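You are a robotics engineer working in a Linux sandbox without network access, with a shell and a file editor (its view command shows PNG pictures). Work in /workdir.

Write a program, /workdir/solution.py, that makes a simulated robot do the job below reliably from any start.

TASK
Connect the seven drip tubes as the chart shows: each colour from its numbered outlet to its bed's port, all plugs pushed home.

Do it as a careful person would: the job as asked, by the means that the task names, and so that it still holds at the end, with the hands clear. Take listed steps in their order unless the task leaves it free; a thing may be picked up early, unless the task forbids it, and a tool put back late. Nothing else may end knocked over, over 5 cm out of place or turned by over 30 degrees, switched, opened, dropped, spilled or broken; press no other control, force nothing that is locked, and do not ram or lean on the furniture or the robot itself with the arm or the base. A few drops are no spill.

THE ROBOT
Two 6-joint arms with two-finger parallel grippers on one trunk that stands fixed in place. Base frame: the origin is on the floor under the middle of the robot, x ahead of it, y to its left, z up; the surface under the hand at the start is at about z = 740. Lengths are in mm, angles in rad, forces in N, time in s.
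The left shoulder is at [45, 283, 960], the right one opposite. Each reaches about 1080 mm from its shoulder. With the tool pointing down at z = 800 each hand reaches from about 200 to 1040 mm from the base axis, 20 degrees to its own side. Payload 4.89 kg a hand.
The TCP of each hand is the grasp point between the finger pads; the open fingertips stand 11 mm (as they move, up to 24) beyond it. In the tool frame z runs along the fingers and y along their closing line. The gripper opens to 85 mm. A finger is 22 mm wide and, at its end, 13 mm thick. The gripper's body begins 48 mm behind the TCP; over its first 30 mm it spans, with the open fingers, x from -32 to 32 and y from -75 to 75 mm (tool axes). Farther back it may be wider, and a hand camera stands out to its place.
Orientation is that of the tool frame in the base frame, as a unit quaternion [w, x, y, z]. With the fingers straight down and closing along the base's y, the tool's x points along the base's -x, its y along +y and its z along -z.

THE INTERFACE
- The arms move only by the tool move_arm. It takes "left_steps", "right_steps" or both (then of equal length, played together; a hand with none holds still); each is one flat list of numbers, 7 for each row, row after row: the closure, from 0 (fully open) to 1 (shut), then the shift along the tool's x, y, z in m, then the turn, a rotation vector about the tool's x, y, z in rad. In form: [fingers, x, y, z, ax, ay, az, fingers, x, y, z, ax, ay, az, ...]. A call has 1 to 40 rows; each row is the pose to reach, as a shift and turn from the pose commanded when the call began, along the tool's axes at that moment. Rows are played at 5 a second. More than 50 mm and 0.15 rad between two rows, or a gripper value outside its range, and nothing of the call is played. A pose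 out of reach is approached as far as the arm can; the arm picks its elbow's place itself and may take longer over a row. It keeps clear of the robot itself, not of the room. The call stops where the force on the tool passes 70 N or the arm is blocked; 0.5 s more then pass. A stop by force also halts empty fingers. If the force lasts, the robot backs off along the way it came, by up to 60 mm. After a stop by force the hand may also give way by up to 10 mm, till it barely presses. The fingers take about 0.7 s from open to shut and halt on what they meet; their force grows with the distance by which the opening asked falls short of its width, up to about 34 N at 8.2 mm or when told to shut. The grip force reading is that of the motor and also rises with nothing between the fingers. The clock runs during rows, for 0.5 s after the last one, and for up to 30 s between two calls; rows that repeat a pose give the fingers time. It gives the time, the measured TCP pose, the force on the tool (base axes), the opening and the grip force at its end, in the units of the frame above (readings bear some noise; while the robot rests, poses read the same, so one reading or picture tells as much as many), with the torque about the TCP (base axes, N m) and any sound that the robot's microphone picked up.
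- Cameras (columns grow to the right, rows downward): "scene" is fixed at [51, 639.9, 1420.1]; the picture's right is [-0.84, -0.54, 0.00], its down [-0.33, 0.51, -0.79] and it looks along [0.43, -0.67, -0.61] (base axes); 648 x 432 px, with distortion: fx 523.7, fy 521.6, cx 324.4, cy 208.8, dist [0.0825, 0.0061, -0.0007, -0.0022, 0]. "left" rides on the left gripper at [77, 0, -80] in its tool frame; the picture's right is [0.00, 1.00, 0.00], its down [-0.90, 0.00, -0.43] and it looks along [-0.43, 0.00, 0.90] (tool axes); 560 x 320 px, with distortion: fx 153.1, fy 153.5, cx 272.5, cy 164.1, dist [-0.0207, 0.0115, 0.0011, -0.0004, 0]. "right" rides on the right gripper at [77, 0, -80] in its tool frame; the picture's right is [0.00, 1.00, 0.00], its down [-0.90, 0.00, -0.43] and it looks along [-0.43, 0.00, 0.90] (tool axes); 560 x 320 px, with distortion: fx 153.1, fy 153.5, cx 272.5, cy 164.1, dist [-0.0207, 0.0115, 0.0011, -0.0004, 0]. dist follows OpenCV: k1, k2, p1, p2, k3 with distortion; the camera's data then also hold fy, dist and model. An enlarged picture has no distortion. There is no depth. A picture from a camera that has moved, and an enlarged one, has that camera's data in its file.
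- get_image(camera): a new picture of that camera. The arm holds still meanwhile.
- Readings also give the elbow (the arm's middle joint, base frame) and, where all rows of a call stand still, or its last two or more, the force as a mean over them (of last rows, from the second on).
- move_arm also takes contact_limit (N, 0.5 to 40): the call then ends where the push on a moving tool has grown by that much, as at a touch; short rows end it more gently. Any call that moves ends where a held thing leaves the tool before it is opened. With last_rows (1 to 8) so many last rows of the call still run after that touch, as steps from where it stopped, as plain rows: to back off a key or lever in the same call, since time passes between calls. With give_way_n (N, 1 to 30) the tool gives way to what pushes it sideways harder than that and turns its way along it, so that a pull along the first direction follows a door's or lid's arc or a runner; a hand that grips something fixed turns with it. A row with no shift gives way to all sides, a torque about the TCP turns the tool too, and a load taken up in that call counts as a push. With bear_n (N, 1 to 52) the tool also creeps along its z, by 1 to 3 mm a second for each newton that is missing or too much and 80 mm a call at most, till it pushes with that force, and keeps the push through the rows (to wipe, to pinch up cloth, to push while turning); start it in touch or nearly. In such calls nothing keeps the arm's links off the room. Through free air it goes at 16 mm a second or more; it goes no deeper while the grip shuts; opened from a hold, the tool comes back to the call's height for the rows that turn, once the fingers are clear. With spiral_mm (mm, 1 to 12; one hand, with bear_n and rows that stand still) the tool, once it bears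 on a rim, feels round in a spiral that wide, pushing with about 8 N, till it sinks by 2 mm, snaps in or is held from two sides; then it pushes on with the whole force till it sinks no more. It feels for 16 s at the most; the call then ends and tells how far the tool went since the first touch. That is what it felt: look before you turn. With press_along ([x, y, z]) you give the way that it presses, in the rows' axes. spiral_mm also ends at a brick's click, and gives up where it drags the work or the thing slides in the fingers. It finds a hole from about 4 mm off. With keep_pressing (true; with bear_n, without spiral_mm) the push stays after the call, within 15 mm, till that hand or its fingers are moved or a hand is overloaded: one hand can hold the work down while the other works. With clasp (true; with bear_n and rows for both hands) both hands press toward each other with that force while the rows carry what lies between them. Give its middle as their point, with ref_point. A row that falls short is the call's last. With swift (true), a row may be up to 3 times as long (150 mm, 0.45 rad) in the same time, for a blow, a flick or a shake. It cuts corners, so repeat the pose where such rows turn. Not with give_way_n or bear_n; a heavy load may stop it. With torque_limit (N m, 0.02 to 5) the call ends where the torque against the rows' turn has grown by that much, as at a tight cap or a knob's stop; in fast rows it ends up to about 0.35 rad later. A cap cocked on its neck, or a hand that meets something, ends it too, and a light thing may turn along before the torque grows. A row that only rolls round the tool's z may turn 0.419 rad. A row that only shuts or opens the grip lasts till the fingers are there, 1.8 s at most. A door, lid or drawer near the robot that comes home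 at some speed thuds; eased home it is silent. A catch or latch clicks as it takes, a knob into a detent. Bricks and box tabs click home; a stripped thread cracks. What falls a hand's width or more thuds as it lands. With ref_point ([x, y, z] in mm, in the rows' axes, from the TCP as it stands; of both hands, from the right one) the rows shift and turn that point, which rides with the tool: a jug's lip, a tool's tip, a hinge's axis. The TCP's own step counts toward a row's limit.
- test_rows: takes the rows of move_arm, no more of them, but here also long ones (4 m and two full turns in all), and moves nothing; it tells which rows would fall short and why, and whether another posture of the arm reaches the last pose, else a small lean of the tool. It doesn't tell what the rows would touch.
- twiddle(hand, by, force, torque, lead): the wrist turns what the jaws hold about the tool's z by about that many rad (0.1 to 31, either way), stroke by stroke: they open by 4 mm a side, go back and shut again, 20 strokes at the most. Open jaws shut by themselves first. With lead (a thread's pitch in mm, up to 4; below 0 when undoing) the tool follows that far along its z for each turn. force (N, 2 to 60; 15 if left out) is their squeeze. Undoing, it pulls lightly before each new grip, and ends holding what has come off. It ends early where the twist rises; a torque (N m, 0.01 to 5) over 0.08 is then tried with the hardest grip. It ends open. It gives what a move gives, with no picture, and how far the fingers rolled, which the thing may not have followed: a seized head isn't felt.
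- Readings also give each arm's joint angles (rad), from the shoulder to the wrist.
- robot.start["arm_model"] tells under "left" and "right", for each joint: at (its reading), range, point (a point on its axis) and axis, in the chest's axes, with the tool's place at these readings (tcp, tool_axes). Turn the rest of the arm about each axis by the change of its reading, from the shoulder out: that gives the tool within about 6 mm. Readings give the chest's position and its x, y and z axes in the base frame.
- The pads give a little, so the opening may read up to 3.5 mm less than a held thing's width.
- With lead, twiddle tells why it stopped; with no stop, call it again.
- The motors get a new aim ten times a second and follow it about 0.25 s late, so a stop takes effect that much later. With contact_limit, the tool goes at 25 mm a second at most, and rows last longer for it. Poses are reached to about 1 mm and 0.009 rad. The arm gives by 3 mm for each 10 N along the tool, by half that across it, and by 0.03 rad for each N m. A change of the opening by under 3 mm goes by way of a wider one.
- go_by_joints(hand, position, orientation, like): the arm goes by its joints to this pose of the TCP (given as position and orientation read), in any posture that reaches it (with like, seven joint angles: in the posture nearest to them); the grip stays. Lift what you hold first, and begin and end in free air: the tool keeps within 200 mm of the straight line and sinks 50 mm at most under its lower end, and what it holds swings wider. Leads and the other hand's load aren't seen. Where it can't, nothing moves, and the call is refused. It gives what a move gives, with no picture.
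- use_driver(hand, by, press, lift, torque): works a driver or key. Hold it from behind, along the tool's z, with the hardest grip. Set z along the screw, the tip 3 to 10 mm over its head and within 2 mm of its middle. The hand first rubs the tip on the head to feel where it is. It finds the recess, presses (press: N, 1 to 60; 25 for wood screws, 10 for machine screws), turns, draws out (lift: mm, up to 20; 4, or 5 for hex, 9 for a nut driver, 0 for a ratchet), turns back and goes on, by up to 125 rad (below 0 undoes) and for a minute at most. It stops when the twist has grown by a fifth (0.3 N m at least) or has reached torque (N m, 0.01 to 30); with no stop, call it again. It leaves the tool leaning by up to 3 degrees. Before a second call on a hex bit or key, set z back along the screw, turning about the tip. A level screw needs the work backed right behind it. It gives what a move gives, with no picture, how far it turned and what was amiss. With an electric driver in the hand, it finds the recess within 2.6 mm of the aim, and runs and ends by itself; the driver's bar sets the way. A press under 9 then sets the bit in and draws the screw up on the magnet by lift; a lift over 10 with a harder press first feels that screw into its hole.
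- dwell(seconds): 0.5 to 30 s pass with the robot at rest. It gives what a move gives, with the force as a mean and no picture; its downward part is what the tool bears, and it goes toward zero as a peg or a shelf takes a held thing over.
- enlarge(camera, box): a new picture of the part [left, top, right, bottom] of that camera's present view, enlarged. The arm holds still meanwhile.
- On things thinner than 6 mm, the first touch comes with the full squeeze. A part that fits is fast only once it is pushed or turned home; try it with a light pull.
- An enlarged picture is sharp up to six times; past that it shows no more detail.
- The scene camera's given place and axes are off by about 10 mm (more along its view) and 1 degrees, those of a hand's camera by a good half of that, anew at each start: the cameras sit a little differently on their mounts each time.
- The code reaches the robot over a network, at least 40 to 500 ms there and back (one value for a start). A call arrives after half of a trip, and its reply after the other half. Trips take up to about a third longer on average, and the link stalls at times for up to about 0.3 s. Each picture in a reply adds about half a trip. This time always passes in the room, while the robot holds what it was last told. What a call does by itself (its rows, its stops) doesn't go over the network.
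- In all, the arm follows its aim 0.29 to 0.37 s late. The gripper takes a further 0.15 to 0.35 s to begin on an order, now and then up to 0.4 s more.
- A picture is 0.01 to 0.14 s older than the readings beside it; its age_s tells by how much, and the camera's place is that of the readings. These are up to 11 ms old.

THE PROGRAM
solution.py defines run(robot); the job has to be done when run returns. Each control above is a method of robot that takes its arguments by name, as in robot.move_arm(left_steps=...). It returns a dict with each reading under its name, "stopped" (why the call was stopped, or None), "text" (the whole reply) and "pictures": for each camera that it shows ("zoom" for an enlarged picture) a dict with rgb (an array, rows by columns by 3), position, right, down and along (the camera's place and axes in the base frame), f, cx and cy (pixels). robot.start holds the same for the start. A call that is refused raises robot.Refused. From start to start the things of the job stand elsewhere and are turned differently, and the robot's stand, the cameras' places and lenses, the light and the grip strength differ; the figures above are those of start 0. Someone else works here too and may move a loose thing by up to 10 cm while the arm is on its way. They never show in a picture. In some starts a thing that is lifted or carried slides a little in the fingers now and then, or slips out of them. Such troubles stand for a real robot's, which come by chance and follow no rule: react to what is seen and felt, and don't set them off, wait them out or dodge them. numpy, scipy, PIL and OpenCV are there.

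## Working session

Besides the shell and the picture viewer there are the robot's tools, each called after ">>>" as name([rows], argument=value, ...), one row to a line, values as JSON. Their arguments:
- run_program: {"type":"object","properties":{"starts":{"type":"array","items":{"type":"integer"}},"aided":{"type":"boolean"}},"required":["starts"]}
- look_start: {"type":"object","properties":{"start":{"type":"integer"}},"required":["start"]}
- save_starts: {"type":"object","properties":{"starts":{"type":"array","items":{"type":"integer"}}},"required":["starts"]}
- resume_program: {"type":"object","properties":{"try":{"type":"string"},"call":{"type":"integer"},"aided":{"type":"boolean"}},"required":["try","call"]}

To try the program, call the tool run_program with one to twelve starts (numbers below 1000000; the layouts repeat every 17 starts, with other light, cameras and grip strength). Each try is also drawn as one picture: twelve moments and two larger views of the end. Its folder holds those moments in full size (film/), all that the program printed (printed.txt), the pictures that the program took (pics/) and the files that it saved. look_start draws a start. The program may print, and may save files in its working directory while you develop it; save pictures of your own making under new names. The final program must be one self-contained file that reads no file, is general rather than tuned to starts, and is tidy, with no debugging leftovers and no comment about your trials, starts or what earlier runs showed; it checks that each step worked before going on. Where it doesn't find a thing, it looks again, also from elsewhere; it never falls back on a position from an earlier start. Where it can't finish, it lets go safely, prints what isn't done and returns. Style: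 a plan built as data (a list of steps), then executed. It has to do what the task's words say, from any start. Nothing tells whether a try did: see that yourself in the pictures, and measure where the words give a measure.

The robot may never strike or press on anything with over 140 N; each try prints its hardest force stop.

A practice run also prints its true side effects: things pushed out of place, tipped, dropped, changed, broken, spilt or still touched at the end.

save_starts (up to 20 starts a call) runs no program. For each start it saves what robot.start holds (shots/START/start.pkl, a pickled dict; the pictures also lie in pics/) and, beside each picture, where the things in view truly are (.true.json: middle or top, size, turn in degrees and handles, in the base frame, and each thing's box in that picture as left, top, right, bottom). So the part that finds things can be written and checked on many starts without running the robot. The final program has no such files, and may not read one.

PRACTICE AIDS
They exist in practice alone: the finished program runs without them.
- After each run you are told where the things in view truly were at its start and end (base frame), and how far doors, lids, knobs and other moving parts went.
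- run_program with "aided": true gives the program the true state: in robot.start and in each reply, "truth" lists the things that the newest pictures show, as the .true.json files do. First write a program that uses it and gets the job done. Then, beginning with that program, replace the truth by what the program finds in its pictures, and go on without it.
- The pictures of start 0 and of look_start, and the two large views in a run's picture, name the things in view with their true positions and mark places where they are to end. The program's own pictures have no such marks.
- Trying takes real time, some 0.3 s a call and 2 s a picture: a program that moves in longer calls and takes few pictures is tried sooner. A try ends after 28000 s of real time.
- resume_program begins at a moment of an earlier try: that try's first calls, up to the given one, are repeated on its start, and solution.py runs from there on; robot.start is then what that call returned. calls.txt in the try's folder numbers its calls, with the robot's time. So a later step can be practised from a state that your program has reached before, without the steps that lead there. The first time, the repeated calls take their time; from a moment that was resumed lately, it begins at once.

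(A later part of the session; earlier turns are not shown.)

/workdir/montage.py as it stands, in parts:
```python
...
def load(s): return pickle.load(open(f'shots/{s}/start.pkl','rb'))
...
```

```bash
cd /workdir; ls -R runs/003_start0; cut -c1-700 runs/003_start0/printed.txt; cat runs/003_start0/calls.txt
```

```text
runs/003_start0:
calls.txt
film
film.png
pics
printed.txt
solution.py

runs/003_start0/film:
00_0s.png
01_0s.png
02_0s.png
03_7s.png
04_7s.png
05_7s.png
06_7s.png
07_7s.png
08_7s.png
09_9s.png
10_9s.png
11_9s.png

runs/003_start0/pics:
000_left.json
000_left.png
000_right.json
000_right.png
000_scene.json
000_scene.png
002_left.json
002_left.png
003_zoom.json
003_zoom.png
004_zoom.json
004_zoom.png
005_zoom.json
005_zoom.png
006_zoom.json
006_zoom.png
007_zoom.json
007_zoom.png
011_zoom.json
011_zoom.png
012_zoom.json
012_zoom.png
dict_keys(['stopped', 'text', 'clock', 'left_position', 'left_orientation', 'left_ft_force', 'left_moment', 'left_opening', 'left_finger_force', 'left_joint angles', 'left_elbow', 'right_position', 'right_orientation', 'right_ft_force', 'right_moment', 'right_opening', 'right_finger_force', 'right_joint angles', 'right_elbow', 'chest position', 'chest axes', 'truth', 'pictures', 'arm_model'])
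[{'name': 'red drip tube', 'centre': [416.0, 104.0, 744.0], 'corners': [[351.0, 116.0, 743.0], [354.0, 82.0, 743.0], [496.0, 86.0, 747.0], [492.0, 134.0, 747.0]], 'top_z': 747.0}, {'name': 'red plug', 'centre': [517.0, 88.0, 747.0], 'size': [14.0, 14.0, 41.0], 'yaw': -85.0, 'tilt': 90, 'foot_top_z': [740.0, 754.0]}, {'name': 'red plug', 'centre': [513.0, 136.0, 747.0], 'size': [14.0, 14.0, 41.0], 'yaw': -85.0, 'tilt': 90, 'foot_top_z': [740.0, 754.0]}, {'name': 'blue drip tube', 'centre': [385.0, -27.0, 744.0], 'corners': [[319.0, -24.0, 743.0], [326.0, -56.0, 743.0], [469.0, -46.0, 747.0], [454.0, 21.0, 747.0]], 'top_z': 747.0}, {'name': 'blue plug', 'centre': [489.0, -44.0, 747.0], 'size':
go 2.170313835144043 None [520.2, 198.3, 870.4] []
clock: 2.1
left_position: [520.2, 198.3, 870.4]
left_orientation: [0.0, 0.0, 1.0, 0.0]
left_ft_force: [-0.5, 0.5, 0.7]
left_moment: [0.02, 0.01, 0.01]
left_opening: 85.3
left_finger_force: 0.1
left_joint angles: [0.183, 0.237, 0.0, 2.059, 2.297, 1.571, 0.183]
left_elbow: [157.0, 396.5, 1373.5]
right_position: [593.5, -214.4, 1037.4]
right_orientation: [0.0, 0.0, 1.0, 0.0]
right_ft_force: [0.3, -0.3, 0.3]
right_moment: [0.01, 0.03, -0.01]
right_opening: 85.4
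right_finger_force: 0.0
right_joint angles: [0.131, 0.18, 0.0, 1.644, 1.826, 1.571, 0.131]
right_elbow: [134.2, -404.1, 1376.9]
left joints allow a turn about the tool's z of: [3.142, -2.793]
chest position: [-0.1, -0.0, 959.9]
chest axes: [[1.0, 0.0, -0.0001], [0.0, 1.0, 0.0], [0.0001, 0.0, 1.0]]
[{'name': 'red drip tube', 'centre': [416.0, 104.0, 744.0], 'corners': [[351.0, 116.0, 743.0], [354.0, 82.0, 743.0], [496.0, 86.0, 747.0], [492.0, 134.0, 747.0]], 'top_z': 747.0}, {'name': 'red plug', 'centre': [517.0, 88.0, 747.0], 'size': [14.0, 14.0, 41.0], 'yaw': -85.0, 'tilt': 90, 'foot_top_z': [740.0, 754.0]}, {'name': 'red plug', 'centre': [513.0, 136.0, 747.0], 'size': [14.0, 14.0, 41.0], 'yaw': -85.0, 'tilt': 90, 'foot_top_z': [740.0, 754.0]}, {'name': 'blue drip tube', 'centre': [385.0, -27.0, 744.0], 'corners': [[319.0, -24.0, 743.0], [326.0, -56.0, 743.0], [469.0, -46.0, 747.0], [454.0, 21.0, 747.0]], 'top_z': 747.0}, {'name': 'blue plug', 'centre': [489.0, -44.0, 747.0], 'size':
1.9698524475097656
taken
[{'name': 'red drip tube', 'centre': [416.0, 104.0, 744.0], 'corners': [[351.0, 116.0, 743.0], [354.0, 82.0, 743.0], [496.0, 86.0, 747.0], [492.0, 134.0, 747.0]], 'top_z': 747.0}, {'name': 'red plug', 'centre': [517.0, 88.0, 747.0], 'size': [14.0, 14.0, 41.0], 'yaw': -85.0, 'tilt': 90, 'foot_top_z': [740.0, 754.0]}, {'name': 'red plug', 'centre': [513.0, 136.0, 747.0], 'size': [14.0, 14.0, 41.0], 'yaw': -85.0, 'tilt': 90, 'foot_top_z': [740.0, 754.0]}, {'name': 'blue drip tube', 'centre': [385.0, -27.0, 744.0], 'corners': [[319.0, -24.0, 743.0], [326.0, -56.0, 743.0], [469.0, -46.0, 747.0], [454.0, 21.0, 747.0]], 'top_z': 747.0}, {'name': 'blue plug', 'centre': [489.0, -44.0, 747.0], 'size':
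1.8482224941253662
0.99 times; it has an f, cx and cy of its own
{'position': array([443.9, 198.7, 950.7]), 'right': array([3.e-04, 1.e+00, 2.e-04]), 'down': array([ 9.021e-01, -4.000e-04,  4.315e-01]), 'along': array([ 0.4315, -0.    , -0.9021]), 'f': 151.3, 'cx': 274.0, 'cy': 163.6, 'age_s': 0.089, 'rgb': (318, 560, 3)}
[{'name': 'red drip tube', 'centre': [416.0, 104.0, 744.0], 'corners': [[351.0, 116.0, 743.0], [354.0, 82.0, 743.0], [496.0, 86.0, 747.0], [492.0, 134.0, 747.0]], 'top_z': 747.0}, {'name': 'red plug', 'centre': [517.0, 88.0, 747.0], 'size': [14.0, 14.0, 41.0], 'yaw': -85.0, 'tilt': 90, 'foot_top_z': [740.0, 754.0]}, {'name': 'red plug', 'centre': [513.0, 136.0, 747.0], 'size': [14.0, 14.0, 41.0], 'yaw': -85.0, 'tilt': 90, 'foot_top_z': [740.0, 754.0]}, {'name': 'blue drip tube', 'centre': [385.0, -27.0, 744.0], 'corners': [[319.0, -24.0, 743.0], [326.0, -56.0, 743.0], [469.0, -46.0, 747.0], [454.0, 21.0, 747.0]], 'top_z': 747.0}, {'name': 'blue plug', 'centre': [489.0, -44.0, 747.0], 'size':
1.720644474029541
1.98 times; it has an f, cx and cy of its own
{'position': array([443.9, 198.6, 950.7]), 'right': array([3.e-04, 1.e+00, 2.e-04]), 'down': array([ 9.022e-01, -4.000e-04,  4.315e-01]), 'along': array([ 4.315e-01,  1.000e-04, -9.022e-01]), 'f': 302.5, 'cx': 264.8, 'cy': 167.7, 'age_s': 0.081, 'rgb': (318, 560, 3)}
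[{'name': 'red drip tube', 'centre': [416.0, 104.0, 744.0], 'corners': [[351.0, 116.0, 743.0], [354.0, 82.0, 743.0], [496.0, 86.0, 747.0], [492.0, 134.0, 747.0]], 'top_z': 747.0}, {'name': 'red plug', 'centre': [517.0, 88.0, 747.0], 'size': [14.0, 14.0, 41.0], 'yaw': -85.0, 'tilt': 90, 'foot_top_z': [740.0, 754.0]}, {'name': 'red plug', 'centre': [513.0, 136.0, 747.0], 'size': [14.0, 14.0, 41.0], 'yaw': -85.0, 'tilt': 90, 'foot_top_z': [740.0, 754.0]}, {'name': 'blue drip tube', 'centre': [385.0, -27.0, 744.0], 'corners': [[319.0, -24.0, 743.0], [326.0, -56.0, 743.0], [469.0, -46.0, 747.0], [454.0, 21.0, 747.0]], 'top_z': 747.0}, {'name': 'blue plug', 'centre': [489.0, -44.0, 747.0], 'size':
1.6632170677185059
3.97 times; it has an f, cx and cy of its own
{'position': array([443.9, 198.6, 950.7]), 'right': array([3.e-04, 1.e+00, 2.e-04]), 'down': array([ 9.022e-01, -4.000e-04,  4.314e-01]), 'along': array([ 4.314e-01,  1.000e-04, -9.022e-01]), 'f': 608.5, 'cx': 289.8, 'cy': 55.9, 'age_s': 0.085, 'rgb': (318, 560, 3)}
[{'name': 'red drip tube', 'centre': [416.0, 104.0, 744.0], 'corners': [[351.0, 116.0, 743.0], [354.0, 82.0, 743.0], [496.0, 86.0, 747.0], [492.0, 134.0, 747.0]], 'top_z': 747.0}, {'name': 'red plug', 'centre': [517.0, 88.0, 747.0], 'size': [14.0, 14.0, 41.0], 'yaw': -85.0, 'tilt': 90, 'foot_top_z': [740.0, 754.0]}, {'name': 'red plug', 'centre': [513.0, 136.0, 747.0], 'size': [14.0, 14.0, 41.0], 'yaw': -85.0, 'tilt': 90, 'foot_top_z': [740.0, 754.0]}, {'name': 'blue drip tube', 'centre': [385.0, -27.0, 744.0], 'corners': [[319.0, -24.0, 743.0], [326.0, -56.0, 743.0], [469.0, -46.0, 747.0], [454.0, 21.0, 747.0]], 'top_z': 747.0}, {'name': 'blue plug', 'centre': [489.0, -44.0, 747.0], 'size':
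1.6844432353973389
3.96 times; it has an f, cx and cy of its own
{'position': array([443.9, 198.6, 950.7]), 'right': array([3.e-04, 1.e+00, 3.e-04]), 'down': array([ 9.022e-01, -4.000e-04,  4.314e-01]), 'along': array([ 4.314e-01,  1.000e-04, -9.022e-01]), 'f': 606.0, 'cx': 688.3, 'cy': 56.6, 'age_s': 0.086, 'rgb': (318, 560, 3)}
[{'name': 'red drip tube', 'centre': [416.0, 104.0, 744.0], 'corners': [[351.0, 116.0, 743.0], [354.0, 82.0, 743.0], [496.0, 86.0, 747.0], [492.0, 134.0, 747.0]], 'top_z': 747.0}, {'name': 'red plug', 'centre': [517.0, 88.0, 747.0], 'size': [14.0, 14.0, 41.0], 'yaw': -85.0, 'tilt': 90, 'foot_top_z': [740.0, 754.0]}, {'name': 'red plug', 'centre': [513.0, 136.0, 747.0], 'size': [14.0, 14.0, 41.0], 'yaw': -85.0, 'tilt': 90, 'foot_top_z': [740.0, 754.0]}, {'name': 'blue drip tube', 'centre': [385.0, -27.0, 744.0], 'corners': [[319.0, -24.0, 743.0], [326.0, -56.0, 743.0], [469.0, -46.0, 747.0], [454.0, 21.0, 747.0]], 'top_z': 747.0}, {'name': 'blue plug', 'centre': [489.0, -44.0, 747.0], 'size':
1.529919147491455
5.27 times; it has an f, cx and cy of its own
{'position': array([443.9, 198.6, 950.7]), 'right': array([3.e-04, 1.e+00, 2.e-04]), 'down': array([ 9.022e-01, -4.000e-04,  4.314e-01]), 'along': array([ 4.314e-01,  1.000e-04, -9.022e-01]), 'f': 806.4, 'cx': -131.7, 'cy': 75.4, 'age_s': 0.091, 'rgb': (318, 560, 3)}
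[{'name': 'red drip tube', 'centre': [416.0, 104.0, 744.0], 'corners': [[351.0, 116.0, 743.0], [354.0, 82.0, 743.0], [496.0, 86.0, 747.0], [492.0, 134.0, 747.0]], 'top_z': 747.0}, {'name': 'red plug', 'centre': [517.0, 88.0, 747.0], 'size': [14.0, 14.0, 41.0], 'yaw': -85.0, 'tilt': 90, 'foot_top_z': [740.0, 754.0]}, {'name': 'red plug', 'centre': [513.0, 136.0, 747.0], 'size': [14.0, 14.0, 41.0], 'yaw': -85.0, 'tilt': 90, 'foot_top_z': [740.0, 754.0]}, {'name': 'blue drip tube', 'centre': [385.0, -27.0, 744.0], 'corners': [[319.0, -24.0, 743.0], [326.0, -56.0, 743.0], [469.0, -46.0, 747.0], [454.0, 21.0, 747.0]], 'top_z': 747.0}, {'name': 'blue plug', 'centre': [489.0, -44.0, 747.0], 'size':
go 1.6899755001068115 None [478.8, 301.4, 949.7] []
go 2.5869102478027344 None [499.1, -99.9, 951.6] []
1 2.1 s move_arm
2 2.4 s get_image
3 2.8 s enlarge
4 3.3 s enlarge
5 3.7 s enlarge
6 4.2 s enlarge
7 4.6 s enlarge
8 6.5 s move_arm
9 8.3 s move_arm
10 8.6 s enlarge
11 9.1 s enlarge
```

View /workdir/runs/003_start0/film.png

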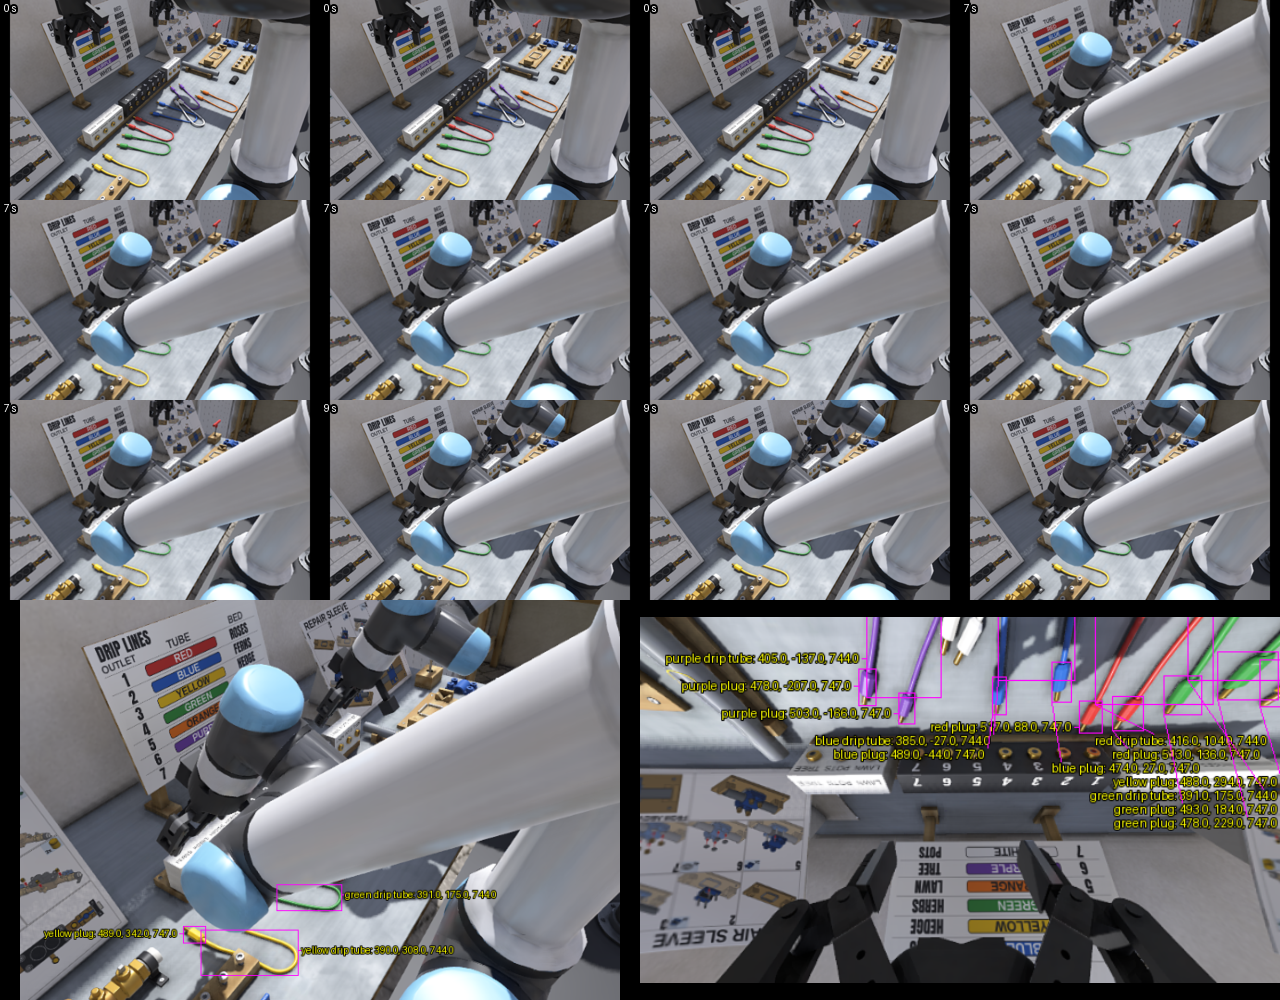

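```bash
cd /workdir; cat > mont.py <<'E'
import sys
from PIL import Image, ImageDraw
def mont(out,files,cols=3,rot=True,scale=1):
    ims=[Image.open(f).convert('RGB') for f in files]
    w=max(i.width for i in ims);h=max(i.height for i in ims)
    rows=(len(ims)+cols-1)//cols
    W=Image.new('RGB',(w*min(cols,len(ims)),h*rows))
    for k,i in enumerate(ims):
        if rot and i.width<600: i=i.rotate(180)
        ImageDraw.Draw(i).text((3,3),files[k].split('/')[-1],fill=(255,0,255))
        W.paste(i,((k%cols)*w,(k//cols)*h))
    if scale!=1: W=W.resize((int(W.width*scale),int(W.height*scale)),Image.BICUBIC)
    W.save(out)
if __name__=='__main__':
    mont(sys.argv[1],sys.argv[3:],int(sys.argv[2]))
E
python3 mont.py v/a.png 3 runs/003_start0/pics/{002_left,003_zoom,004_zoom,005_zoom,006_zoom,007_zoom,011_zoom,012_zoom}.png
```

```text
(no output)
```

View /workdir/v/a.png

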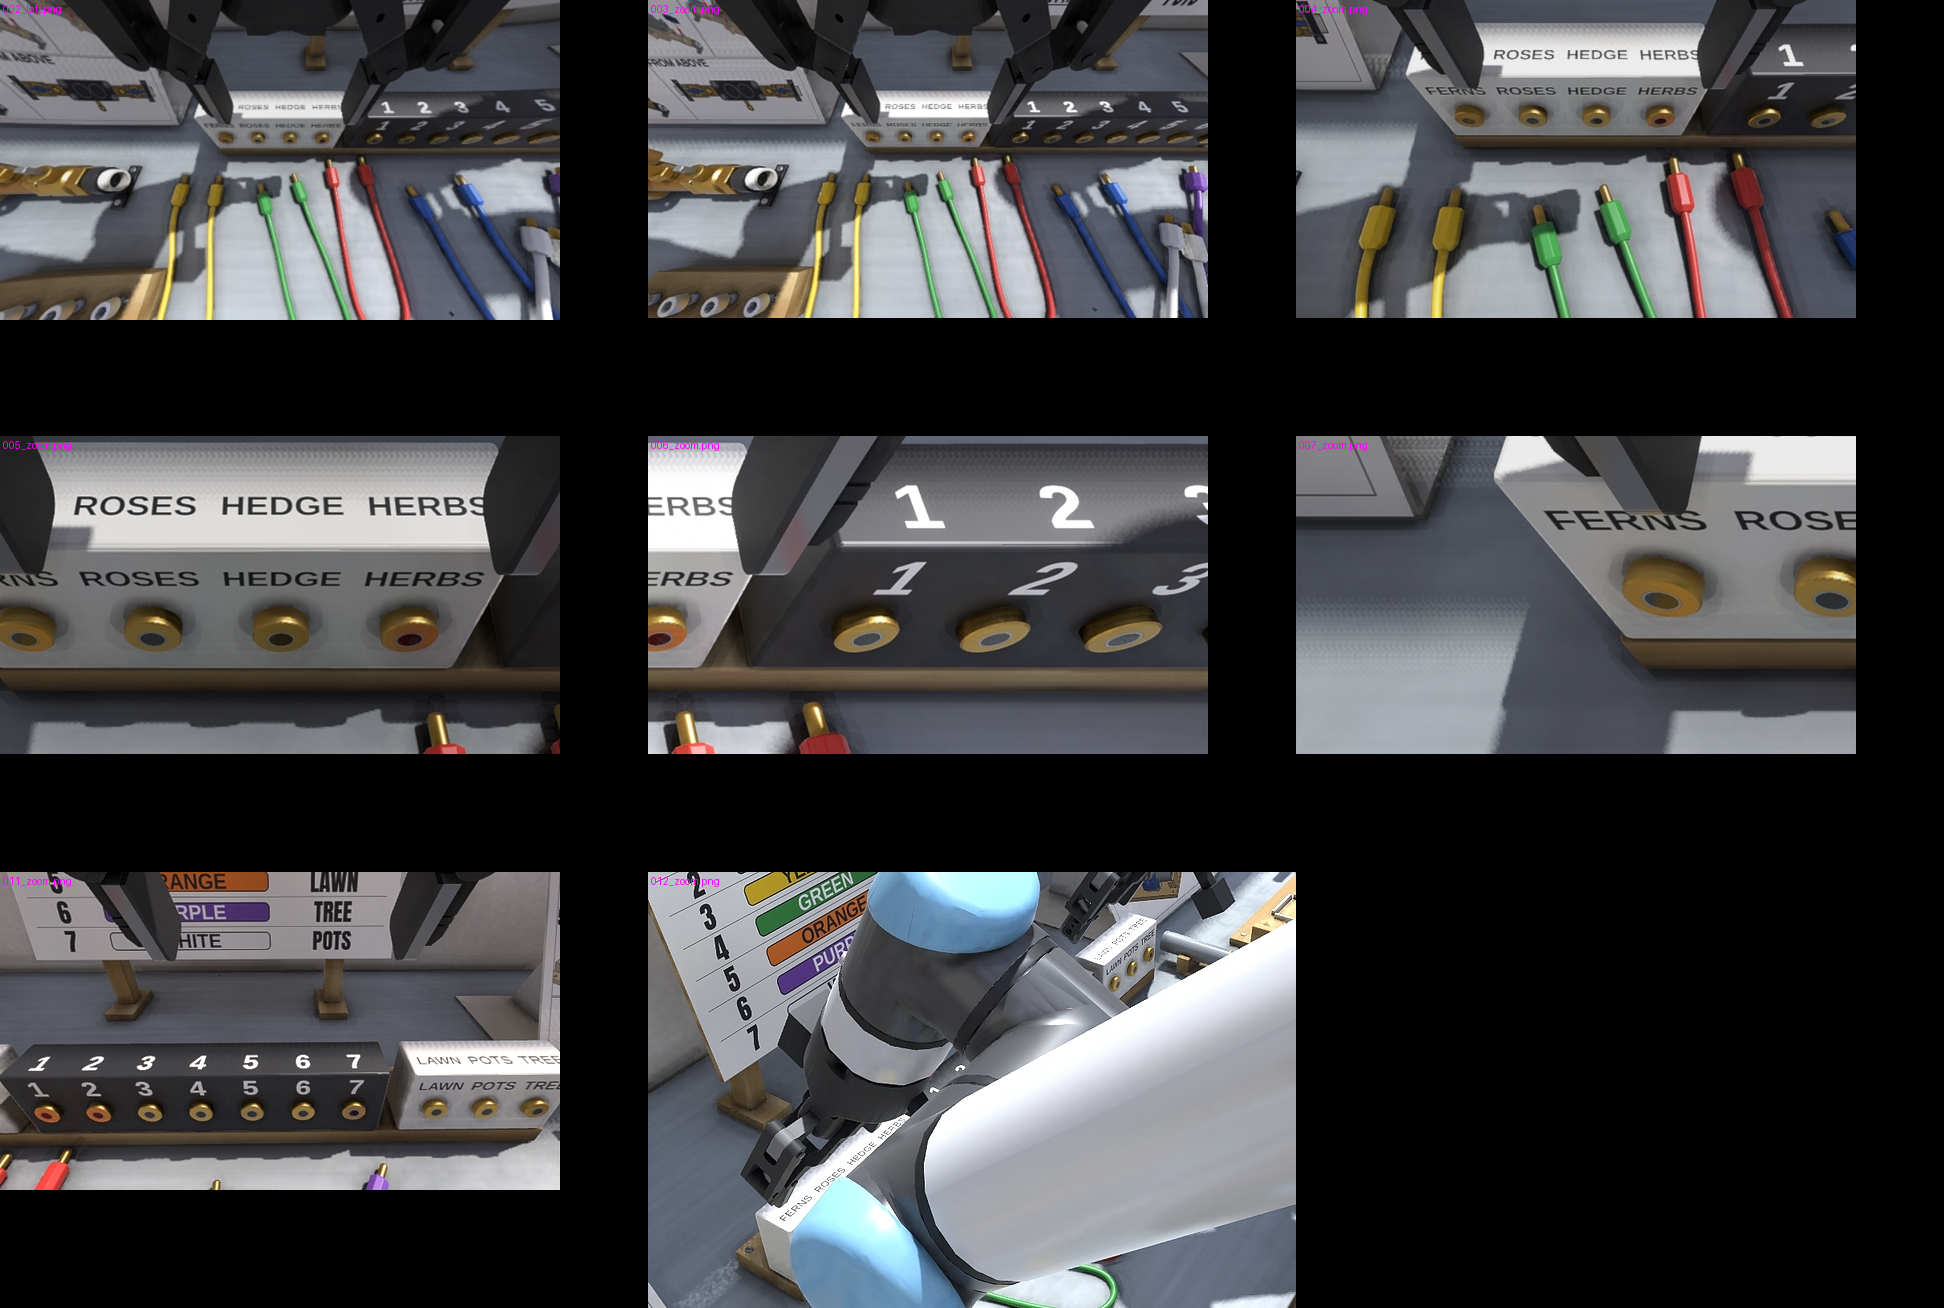

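```bash
cd /workdir; python3 - <<'E'
for l in open('runs/003_start0/printed.txt'):
    if l.startswith("[{"):
        t=eval(l); print(len(t),[x['name'] for x in t])
E
cat runs/003_start0/pics/007_zoom.json
```

```text
16 ['red drip tube', 'red plug', 'red plug', 'blue drip tube', 'blue plug', 'blue plug', 'yellow drip tube', 'yellow plug', 'yellow plug', 'green drip tube', 'green plug', 'green plug', 'orange drip tube', 'orange plug', 'orange plug', 'purple drip tube']
16 ['red drip tube', 'red plug', 'red plug', 'blue drip tube', 'blue plug', 'blue plug', 'yellow drip tube', 'yellow plug', 'yellow plug', 'green drip tube', 'green plug', 'green plug', 'orange drip tube', 'orange plug', 'orange plug', 'purple drip tube']
16 ['red drip tube', 'red plug', 'red plug', 'blue drip tube', 'blue plug', 'blue plug', 'yellow drip tube', 'yellow plug', 'yellow plug', 'green drip tube', 'green plug', 'green plug', 'orange drip tube', 'orange plug', 'orange plug', 'purple drip tube']
16 ['red drip tube', 'red plug', 'red plug', 'blue drip tube', 'blue plug', 'blue plug', 'yellow drip tube', 'yellow plug', 'yellow plug', 'green drip tube', 'green plug', 'green plug', 'orange drip tube', 'orange plug', 'orange plug', 'purple drip tube']
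16 ['red drip tube', 'red plug', 'red plug', 'blue drip tube', 'blue plug', 'blue plug', 'yellow drip tube', 'yellow plug', 'yellow plug', 'green drip tube', 'green plug', 'green plug', 'orange drip tube', 'orange plug', 'orange plug', 'purple drip tube']
16 ['red drip tube', 'red plug', 'red plug', 'blue drip tube', 'blue plug', 'blue plug', 'yellow drip tube', 'yellow plug', 'yellow plug', 'green drip tube', 'green plug', 'green plug', 'orange drip tube', 'orange plug', 'orange plug', 'purple drip tube']
16 ['red drip tube', 'red plug', 'red plug', 'blue drip tube', 'blue plug', 'blue plug', 'yellow drip tube', 'yellow plug', 'yellow plug', 'green drip tube', 'green plug', 'green plug', 'orange drip tube', 'orange plug', 'orange plug', 'purple drip tube']
16 ['red drip tube', 'red plug', 'red plug', 'blue drip tube', 'blue plug', 'blue plug', 'yellow drip tube', 'yellow plug', 'yellow plug', 'green drip tube', 'green plug', 'green plug', 'orange drip tube', 'orange plug', 'orange plug', 'purple drip tube']
{"position": [443.9, 198.6, 950.7], "right": [0.0003, 1.0, 0.0002], "down": [0.9022, -0.0004, 0.4314], "along": [0.4314, 0.0001, -0.9022], "f": 806.4, "cx": -131.7, "cy": 75.4, "age_s": 0.091}
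```

```bash
cd /workdir; cat > devlib.py <<'E'
import numpy as np, pickle, time, cv2
from scipy.spatial.transform import Rotation as Rot
def quat(q): return Rot.from_quat([q[1],q[2],q[3],q[0]])
DOWN=quat([0,0,1,0])
def tool(yaw=0,pitch=0,roll=0):
    return Rot.from_euler('ZYX',[yaw,-pitch,roll],degrees=True)*DOWN
class B:
    def __init__(s,robot):
        s.r=robot; s.last=robot.start; s.g={h:max(0,1-s.last[h+'_opening']/85) if s.last[h+'_finger_force']<5 else 1 for h in('left','right')}; s.log=[]
    def pose(s,h): return np.array(s.last[h+'_position']),quat(s.last[h+'_orientation'])
    def rep(s,h,tag=''):
        l=s.last
        print(tag,l['clock'],l['stopped'],l[h+'_position'],(s.pose(h)[1]*DOWN.inv()).as_euler('ZYX',degrees=True).round(1),'F',l[h+'_ft_force'],'M',l[h+'_moment'],'open',l[h+'_opening'],l[h+'_finger_force'],[x for x in l['text'].split('\n') if not x.startswith(('left','right','chest','clock'))])
    def go(s,h,p,R=None,g=None,step=45,hold=0,**kw):
        p0,R0=s.pose(h)
        if R is None: R=R0
        if g is not None: s.g[h]=g
        d=R0.inv().apply(np.array(p)-p0); w=(R0.inv()*R).as_rotvec()
        n=int(max(1,np.ceil(np.linalg.norm(d)/step),np.ceil(np.linalg.norm(w)/.14)))
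        rows=[]
        for i in list(range(1,n+1))+[n]*hold: rows+=[s.g[h],*(d*i/n/1000),*(w*i/n)]
        s.last=s.r.move_arm(**{h+'_steps':[float(x) for x in rows]},**kw)
        s.rep(h,'go')
        return s.last
    def by(s,h,d,**kw): return s.go(h,s.pose(h)[0]+np.array(d),**kw)
    def zoom(s,h,P,mag):
        p,R=s.pose(h)
        c=np.array([[0,1,0],[-.9026,0,-.4305],[-.4305,0,.9026]])@(R.inv().apply(np.array(P)-p)-[77,0,-80])
        u=272.5+153.1*c[0]/c[2]; v=164.1+153.5*c[1]/c[2]
        w,hh=280/mag,159/mag
        u=np.clip(u,w,560-w); v=np.clip(v,hh,320-hh)
        r=s.r.enlarge(camera=h,box=[int(round(x)) for x in(u-w,v-hh,u+w,v+hh)])
        pic=dict(r['pictures']['zoom']); pic['tcp']=p; pic['q']=s.last[h+'_orientation']; pic['hand']=h; pic['truth']=r.get('truth'); pic['opening']=s.last[h+'_opening']
        s.log.append(pic); return pic
    def save(s): pickle.dump(s.log,open('log.pkl','wb'))
E
cat devlib.py > solution.py; cat >> solution.py <<'E'
def run(robot):
    b=B(robot)
    for h,ys,park in(('left',[230,120,20,-80,-200],[450,450,1000]),('right',[200,50,-100,-200],None)):
        if h=='left': b.go('right',[450,-500,1050],DOWN)
        for y in ys:
            P=np.array([555,y,772.])
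            for yaw,pitch,d in((0,0,[-40,0,50]),(0,35,[-90,0,50]),(35 if y>0 else -35,15,[-60,0,60]),(-30 if y>0 else 30,15,[-60,0,60])):
                R=tool(yaw,pitch)
                b.go(h,P+Rot.from_euler('z',yaw,degrees=True).apply(d),R,hold=1)
                b.zoom(h,P,3)
        b.by(h,[-50,0,100])
        if park: b.go(h,park,DOWN)
    b.save()
E
```

```text
(no output)
```

>>> run_program(starts=[0])

```text
start 0: the program ran to its end; ended at 117 s after 76 calls; force stops 0; side effects: none; picture: runs/004_start0/film.png
truly, at the start (base frame, mm): red drip tube middle [416.0, 104.0, 744.0]; red plug middle [517.0, 88.0, 747.0], turned -85.0 degrees; red plug middle [513.0, 136.0, 747.0], turned -85.0 degrees; blue drip tube middle [385.0, -27.0, 744.0]; blue plug middle [489.0, -44.0, 747.0], turned -85.0 degrees; blue plug middle [474.0, 27.0, 747.0], turned -74.0 degrees; yellow drip tube middle [390.0, 308.0, 744.0]; yellow plug middle [488.0, 294.0, 747.0], turned -91.0 degrees; yellow plug middle [489.0, 342.0, 747.0], turned -91.0 degrees; green drip tube middle [391.0, 175.0, 744.0]; green plug middle [493.0, 184.0, 747.0], turned -71.0 degrees; green plug middle [478.0, 229.0, 747.0], turned -72.0 degrees; orange drip tube middle [268.0, -189.0, 744.0]; orange plug middle [369.0, -176.0, 747.0], turned -96.0 degrees; orange plug middle [364.0, -223.0, 747.0], turned -96.0 degrees; purple drip tube middle [405.0, -137.0, 744.0]
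truly, at the end (base frame, mm): red drip tube middle [416.0, 104.0, 744.0]; red plug middle [517.0, 88.0, 747.0], turned -85.0 degrees; red plug middle [513.0, 136.0, 747.0], turned -85.0 degrees; blue drip tube middle [385.0, -27.0, 744.0]; blue plug middle [489.0, -44.0, 747.0], turned -85.0 degrees; blue plug middle [474.0, 27.0, 747.0], turned -74.0 degrees; yellow drip tube middle [390.0, 308.0, 744.0]; yellow plug middle [488.0, 294.0, 747.0], turned -91.0 degrees; yellow plug middle [489.0, 342.0, 747.0], turned -91.0 degrees; green drip tube middle [391.0, 175.0, 744.0]; green plug middle [493.0, 184.0, 747.0], turned -71.0 degrees; green plug middle [478.0, 229.0, 747.0], turned -72.0 degrees; orange drip tube middle [268.0, -189.0, 744.0]; orange plug middle [369.0, -176.0, 747.0], turned -96.0 degrees; orange plug middle [364.0, -223.0, 747.0], turned -96.0 degrees; purple drip tube middle [405.0, -137.0, 744.0]
 -0.02] open 85.3 0.1 []
go 53.7 None [466.2, -200.3, 821.2] [ -0.2 -34.8   0.3] F [-0.2, -0.2, -0.8] M [0.01, -0.01, 0.05] open 85.3 0.1 []
go 56.4 None [505.9, -165.2, 833.4] [-34.9 -15.4   0.1] F [-0.9, 1.2, 1.4] M [0.06, -0.05, 0.05] open 85.3 0.0 []
go 59.8 None [503.1, -230.4, 831.4] [ 30.  -14.9  -0.1] F [-0.3, 0.2, -1.0] M [0.0, 0.0, 0.0] open 85.3 0.0 []
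go 62.0 None [454.7, -229.9, 931.8] [ 29.9 -14.8  -0.2] F [0.2, -0.8, 0.4] M [-0.03, -0.01, 0.03] open 85.3 0.1 []
go 66.3 None [447.1, 448.9, 1001.9] [ 0.1  0.1 -0.1] F [0.5, -0.5, 0.0] M [-0.01, 0.0, 0.0] open 85.3 0.2 []
go 70.9 None [516.8, 199.6, 821.5] [ 0.   0.  -0.1] F [-0.7, -0.3, -0.8] M [0.01, 0.03, 0.04] open 85.4 0.1 []
go 73.6 None [464.8, 199.0, 822.8] [ -0.1 -35.    0.3] F [0.0, 0.1, 1.0] M [-0.04, -0.01, 0.0] open 85.4 0.0 []
go 76.4 None [505.5, 165.6, 832.2] [ 34.8 -14.9   0.2] F [0.1, -0.6, 0.7] M [0.0, -0.03, 0.02] open 85.4 0.1 []
go 79.8 None [502.5, 230.3, 831.3] [-30.  -15.3   0.1] F [-0.6, -0.2, 0.5] M [0.01, 0.0, 0.0] open 85.4 0.1 []
go 82.5 None [517.1, 49.1, 823.7] [ 0.1  0.1 -0.1] F [0.1, 0.9, 0.4] M [-0.01, 0.0, -0.01] open 85.4 0.1 []
go 85.1 None [462.9, 50.9, 820.1] [ -0.2 -34.9   0.2] F [-0.1, 0.0, 0.0] M [0.02, 0.01, -0.04] open 85.4 0.1 []
go 87.9 None [505.1, 15.9, 832.2] [ 34.7 -14.8   0.1] F [-2.3, -0.5, 1.4] M [-0.03, 0.03, -0.1] open 85.4 0.1 []
go 91.3 None [503.7, 78.9, 832.8] [-29.7 -15.2   0.1] F [0.2, -0.1, -0.6] M [0.0, 0.03, 0.01] open 85.4 0.1 []
go 94.0 None [515.2, -99.9, 823.1] [-0.2 -0.2  0.2] F [0.3, -0.3, -0.2] M [-0.02, -0.01, 0.0] open 85.4 0.0 []
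go 96.6 None [465.0, -99.5, 820.9] [  0.3 -34.8  -0.3] F [0.1, 1.4, 0.2] M [-0.03, 0.01, 0.0] open 85.4 0.0 []
go 99.4 None [504.4, -64.8, 831.4] [-34.9 -14.8  -0.2] F [-2.7, 0.0, 1.2] M [0.03, 0.0, 0.13] open 85.4 0.0 []
go 102.8 None [505.3, -130.4, 832.2] [ 30.1 -15.3   0.1] F [0.1, -0.6, 0.7] M [0.02, -0.01, -0.02] open 85.4 0.0 []
go 105.5 None [513.5, -200.0, 820.9] [-0.2 -0.  -0.3] F [-0.2, 0.4, -0.2] M [0.0, -0.01, 0.02] open 85.4 0.0 []
go 108.1 None [465.1, -200.9, 823.2] [  0.1 -35.2   0.3] F [-0.7, -0.3, -0.4] M [0.03, -0.02, -0.01] open 85.4 0.0 []
go 111.0 None [504.2, -165.1, 831.3] [-35.1 -14.9   0. ] F [-2.3, 0.6, 1.0] M [0.02, 0.0, 0.02] open 85.4 0.0 []
go 114.4 None [504.1, -230.8, 832.1] [ 29.9 -15.1  -0.1] F [0.2, 0.1, 0.2] M [-0.02, 0.02, 0.02] open 85.4 0.1 []
go 116.5 None [453.4, -230.3, 931.9] [ 29.8 -15.2  -0.1] F [0.1, 0.2, -0.1] M [0.05, 0.0, -0.01] open 85.4 0.1 []
```

```bash
cd /workdir; ls runs/004_start0 runs/004_start0/pics | head -30; python3 mont.py v/a.png 3 $(ls runs/004_start0/pics/*zoom.png | head -12)
```

```text
runs/004_start0:
calls.txt
film
film.png
log.pkl
pics
printed.txt
solution.py

runs/004_start0/pics:
000_left.json
000_left.png
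000_right.json
000_right.png
000_scene.json
000_scene.png
004_zoom.json
004_zoom.png
006_zoom.json
006_zoom.png
009_zoom.json
009_zoom.png
011_zoom.json
011_zoom.png
014_zoom.json
014_zoom.png
016_zoom.json
016_zoom.png
019_zoom.json
019_zoom.png
```

View /workdir/v/a.png

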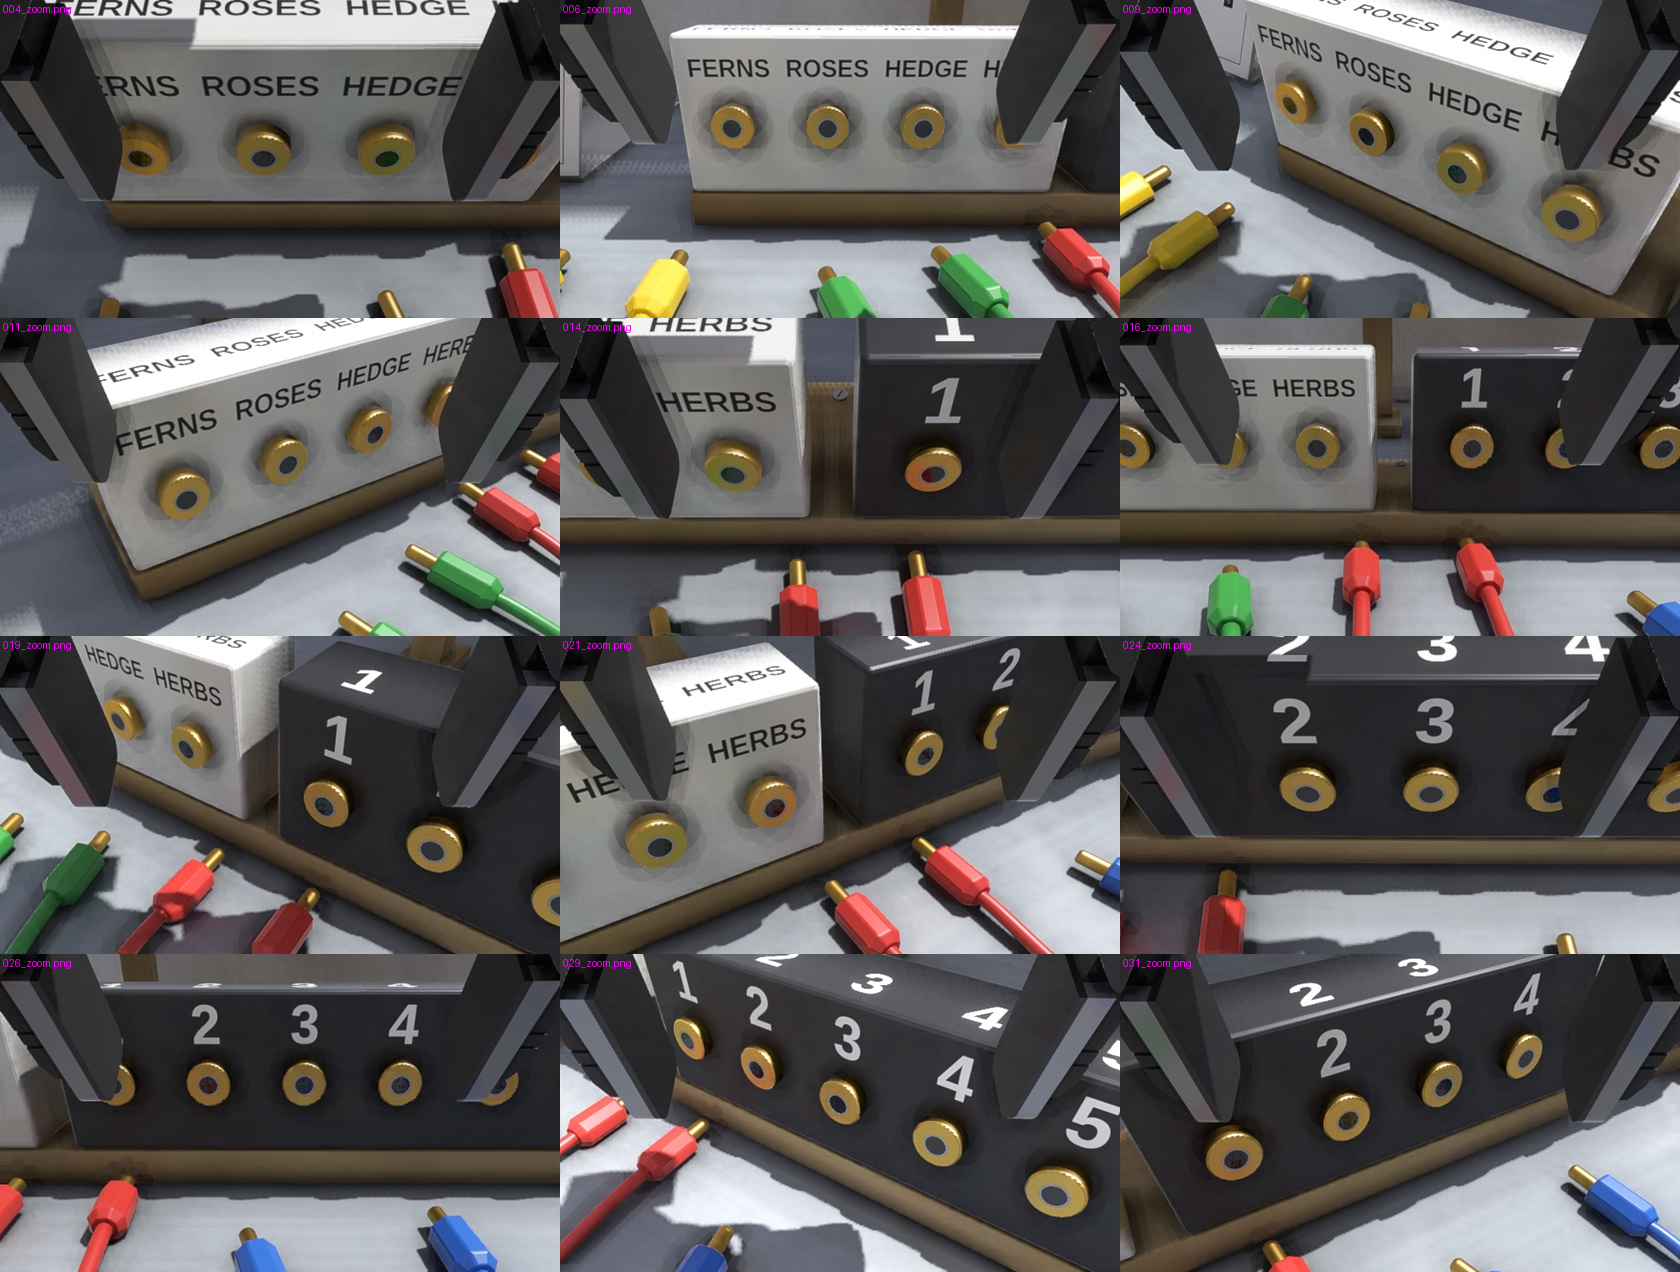

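```bash
cd /workdir; cat > ba0.py <<'E'
import pickle,numpy as np,cv2
from scipy.spatial.transform import Rotation as Rot
from scipy.optimize import least_squares
log=pickle.load(open('runs/004_start0/log.pkl','rb'))
def holes(rgb):
    f=rgb.astype(np.float32)+4
    y=(f[...,0]-f[...,2])/(f[...,0]+f[...,2])
    g=f.mean(2)
    m=((y>0.2)&(f[...,0]>70)).astype(np.uint8)
    cs,hi=cv2.findContours(m,cv2.RETR_CCOMP,cv2.CHAIN_APPROX_NONE)
    out=[]
    for c,h in zip(cs,hi[0]):
        if h[3]>=0 and cv2.contourArea(c)>60:
            (x,y_),(a,b),t=cv2.fitEllipse(c)
            ar=cv2.contourArea(c)/(np.pi*a*b/4)
            pa=cv2.contourArea(cs[h[3]])/cv2.contourArea(c)
            if ar>0.96 and 3.5<pa<8: out.append((x,y_,a,b,pa))
    return out
def cam(p,c):
    R=np.array([p['right'],p['down'],p['along']]).T
    U,_,V=np.linalg.svd(R);R=U@V
    return np.array(p['position'])+R@c[:3],R@Rot.from_rotvec(c[3:6]).as_matrix()
def proj(p,c,P):
    o,R=cam(p,c);q=(P-o)@R
    return q[...,:2]/q[...,2:]*p['f']+[p['cx'],p['cy']],q[...,2]
obs=[]
for i,p in enumerate(log):
    o,R=cam(p,np.zeros(6))
    for x,y,a,b,pa in holes(p['rgb']):
        d=R@[(x-p['cx'])/p['f'],(y-p['cy'])/p['f'],1]
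        P=o+d*(553-o[0])/d[0]
        obs.append((i,x,y,P,max(a,b)))
ys=sorted([o[3][1] for o in obs]); print(np.round(ys))
print(np.round([o[3][2] for o in obs]))
pickle.dump(obs,open('obs.pkl','wb'))
E
python3 ba0.py
```

```text
[-295. -291. -271. -263. -258. -254. -251. -248. -227. -221. -216. -216.
 -216. -213. -212. -208. -204. -158. -155. -153. -149. -148. -145. -142.
 -137. -133. -116. -113. -111. -110. -107. -107. -104.  -98.  -79.  -74.
  -69.  -69.  -66.  -64.  -54.  -43.  -32.  -25.  -23.  -17.    1.    4.
    9.    9.   10.   12.   19.   20.   45.   46.   52.   53.   53.   53.
   53.   63.   79.   87.   88.   88.   88.   90.   95.   97.   97.  106.
  120.  149.  150.  155.  157.  157.  158.  159.  165.  169.  184.  191.
  191.  193.  194.  198.  198.  202.  209.  212.  227.  233.  235.  236.
  240.  242.  245.  271.  275.  277.  280.]
[775. 775. 775. 786. 786. 786. 778. 778. 778. 779. 779. 779. 809. 775.
 775. 786. 786. 778. 778. 778. 778. 779. 779. 779. 775. 775. 786. 778.
 778. 778. 778. 778. 779. 779. 779. 779. 775. 775. 779. 779. 779. 779.
 779. 776. 786. 786. 778. 778. 778. 778. 779. 779. 779. 779. 775. 775.
 775. 786. 786. 786. 786. 776. 776. 781. 780. 780. 780. 774. 774. 775.
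 786. 786. 786. 776. 776. 781. 781. 780. 775. 775. 786. 786. 786. 786.
 781. 780. 780. 780. 777. 777. 777. 775. 786. 786. 786. 781. 781. 780.
 780. 777. 777. 777. 777.]
```

```bash
cd /workdir; cat >> ba0.py <<'E'
def hit(i,x,y,x0,c=np.zeros(6)):
    p=log[i];o,R=cam(p,c);d=R@[(x-p['cx'])/p['f'],(y-p['cy'])/p['f'],1]
    return o+d*(x0-o[0])/d[0]
best=min(np.arange(540,600,1.),key=lambda x0:np.median(np.abs((z:=np.array([hit(*o[:3],x0)[2] for o in obs]))-np.median(z))))
P=np.array([hit(*o[:3],best) for o in obs]); print(best,np.round(np.sort(P[:,1])),np.median(P[:,2]))
ok=np.abs(P[:,2]-np.median(P[:,2]))<8
obs=[o for o,k in zip(obs,ok) if k];P=P[ok]
order=np.argsort(-P[:,1]);lab=np.zeros(len(P),int);lab[order]=np.r_[0,np.cumsum(-np.diff(P[order,1])>14)]
n=lab.max()+1;print(n)
X0=np.array([P[lab==k].mean(0) for k in range(n)])
def res(v):
    X=v[12:].reshape(-1,3);r=[]
    for o,k in zip(obs,lab):
        p=log[o[0]];c=v[:6] if p['hand']=='left' else v[6:12]
        r.append(proj(p,c,X[k])[0]-o[1:3])
    return np.ravel(r)
s=least_squares(res,np.r_[np.zeros(12),X0.ravel()],loss='soft_l1',f_scale=.5)
np.set_printoptions(suppress=True,precision=2,linewidth=200)
print('rms',np.sqrt(np.mean(s.fun**2)),np.median(np.abs(s.fun)))
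print(s.x[:3],np.degrees(s.x[3:6]),s.x[6:9],np.degrees(s.x[9:12]))
C=np.linalg.inv(s.jac.T@s.jac);print(np.sqrt(np.diag(C))[:15]*0.4)
X=s.x[12:].reshape(-1,3);print(X);print(np.diff(X[:,1]))
r=s.fun.reshape(-1,2)
for i in range(len(log)):
    m=np.array([o[0]==i for o in obs])
    if m.any(): print(i,m.sum(),r[m].mean(0),r[m].std(0), np.median([o[4]*proj(log[i],s.x[:6],X[k])[1]/log[i]['f'] for o,k in zip(obs,lab) if o[0]==i]))
np.save('cal0.npy',s.x)
E
python3 ba0.py | tail -n +18
```

```text
540.0 [-293. -290. -254. -254. -254. -251. -250. -247. -215. -215. -215. -215.
 -212. -211. -211. -210. -208. -151. -151. -149. -148. -148. -147. -146.
 -145. -142. -111. -111. -110. -109. -107. -106. -106. -105.  -70.  -70.
  -69.  -68.  -68.  -67.  -67.  -31.  -29.  -29.  -29.  -25.    9.   10.
   10.   10.   14.   14.   15.   16.   49.   49.   50.   50.   51.   53.
   53.   54.   88.   89.   90.   91.   91.   91.   91.   92.   92.   97.
  120.  154.  154.  154.  155.  156.  159.  160.  160.  162.  193.  194.
  195.  195.  196.  196.  198.  198.  199.  199.  235.  235.  235.  235.
  237.  237.  237.  274.  274.  275.  275.] 789.7002230433897
14
rms 0.35333841167570423 0.21182004806546217
[-1.15 -1.24 -2.35] [-0.09  0.28 -0.07] [-2.55 -0.91 -5.85] [ 0.24 -0.22  0.26]
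[0.24 0.23 0.18 0.   0.   0.   0.24 0.28 0.18 0.   0.   0.   0.24 0.11 0.27]
[[ 539.58  274.82  789.55]
 [ 540.05  234.78  789.22]
 [ 540.05  194.81  789.22]
 [ 540.14  154.82  789.21]
 [ 540.19   89.76  789.19]
 [ 540.03   49.76  789.32]
 [ 540.11    9.7   789.23]
 [ 540.16  -30.31  789.15]
 [ 539.96  -70.17  789.37]
 [ 540.21 -110.25  789.12]
 [ 540.01 -150.26  789.27]
 [ 539.99 -215.23  789.25]
 [ 540.08 -255.21  789.25]
 [ 547.32 -296.03  783.  ]]
[-40.05 -39.97 -39.99 -65.07 -40.   -40.05 -40.01 -39.86 -40.08 -40.01 -64.97 -39.97 -40.83]
0 3 [0.01 0.21] [0.28 0.34] 9.31267328383736
1 3 [ 0.11 -0.28] [0.2  0.19] 9.519672163895645
2 3 [ 0.3  -0.28] [0.2  0.06] 9.5235887784934
3 3 [0.02 0.24] [0.11 0.18] 9.609036449638646
4 2 [ 0.27 -0.03] [0.27 0.04] 9.458110636764394
5 2 [0.3  0.12] [0.17 0.01] 9.606407585578165
6 4 [-0.47 -0.15] [0.16 0.07] 9.684062122262944
7 3 [-0.15  0.4 ] [0.06 0.22] 9.830172680043
8 2 [-0.19  0.23] [0.07 0.06] 9.398460404828064
9 1 [-0.12 -0.53] [0. 0.] 9.403454106780798
10 5 [ 0.09 -0.04] [0.18 0.08] 9.636635985201597
11 4 [0.12 0.38] [0.03 0.16] 9.605275432916223
12 2 [-0.14  0.3 ] [0.05 0.06] 9.607305118936278
14 2 [-0.01 -0.48] [0.25 0.15] 9.829110913865456
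15 3 [ 0.21 -0.23] [0.06 0.06] 9.714073829941345
16 1 [-0.27 -0.31] [0. 0.] 9.387913550537714
17 2 [ 0.08 -0.19] [0.   0.01] 9.728397498740595
18 4 [0.04 0.82] [0.02 0.2 ] 9.85171119588798
19 4 [-0.18 -0.56] [0.14 0.18] 10.018889992667539
20 3 [ 0.31 -0.32] [0.15 0.1 ] 9.298847572814703
21 4 [-0.36 -0.09] [0.14 0.14] 9.303066216391514
22 2 [0.09 0.16] [0.04 0.15] 9.104477985441928
23 4 [-0.01  0.27] [0.19 0.09] 9.2087662402304
24 3 [-0.07 -0.18] [0.11 0.08] 9.207236493516817
25 3 [0.26 0.22] [0.13 0.07] 9.358111016641102
26 2 [-0.13  0.43] [0.03 0.05] 9.067361954011709
27 3 [ 0.11 -0.45] [0.07 0.17] 9.114231877302318
28 2 [-0.56 -0.2 ] [0.02 0.05] 9.41581616777658
29 4 [0.46 0.26] [0.15 0.21] 9.566807924452661
30 4 [-0.29 -0.41] [0.31 0.1 ] 9.514389710222181
31 3 [-0.11  0.15] [0.18 0.13] 9.370770292564734
32 1 [0.06 0.54] [0. 0.] 8.967596307858669
33 3 [ 0.09 -0.  ] [0.07 0.08] 9.543394917204276
34 4 [-0.1  -0.58] [0.3  0.14] 9.556194477881062
35 4 [0.02 0.95] [0.22 0.21] 9.648858979322128
```

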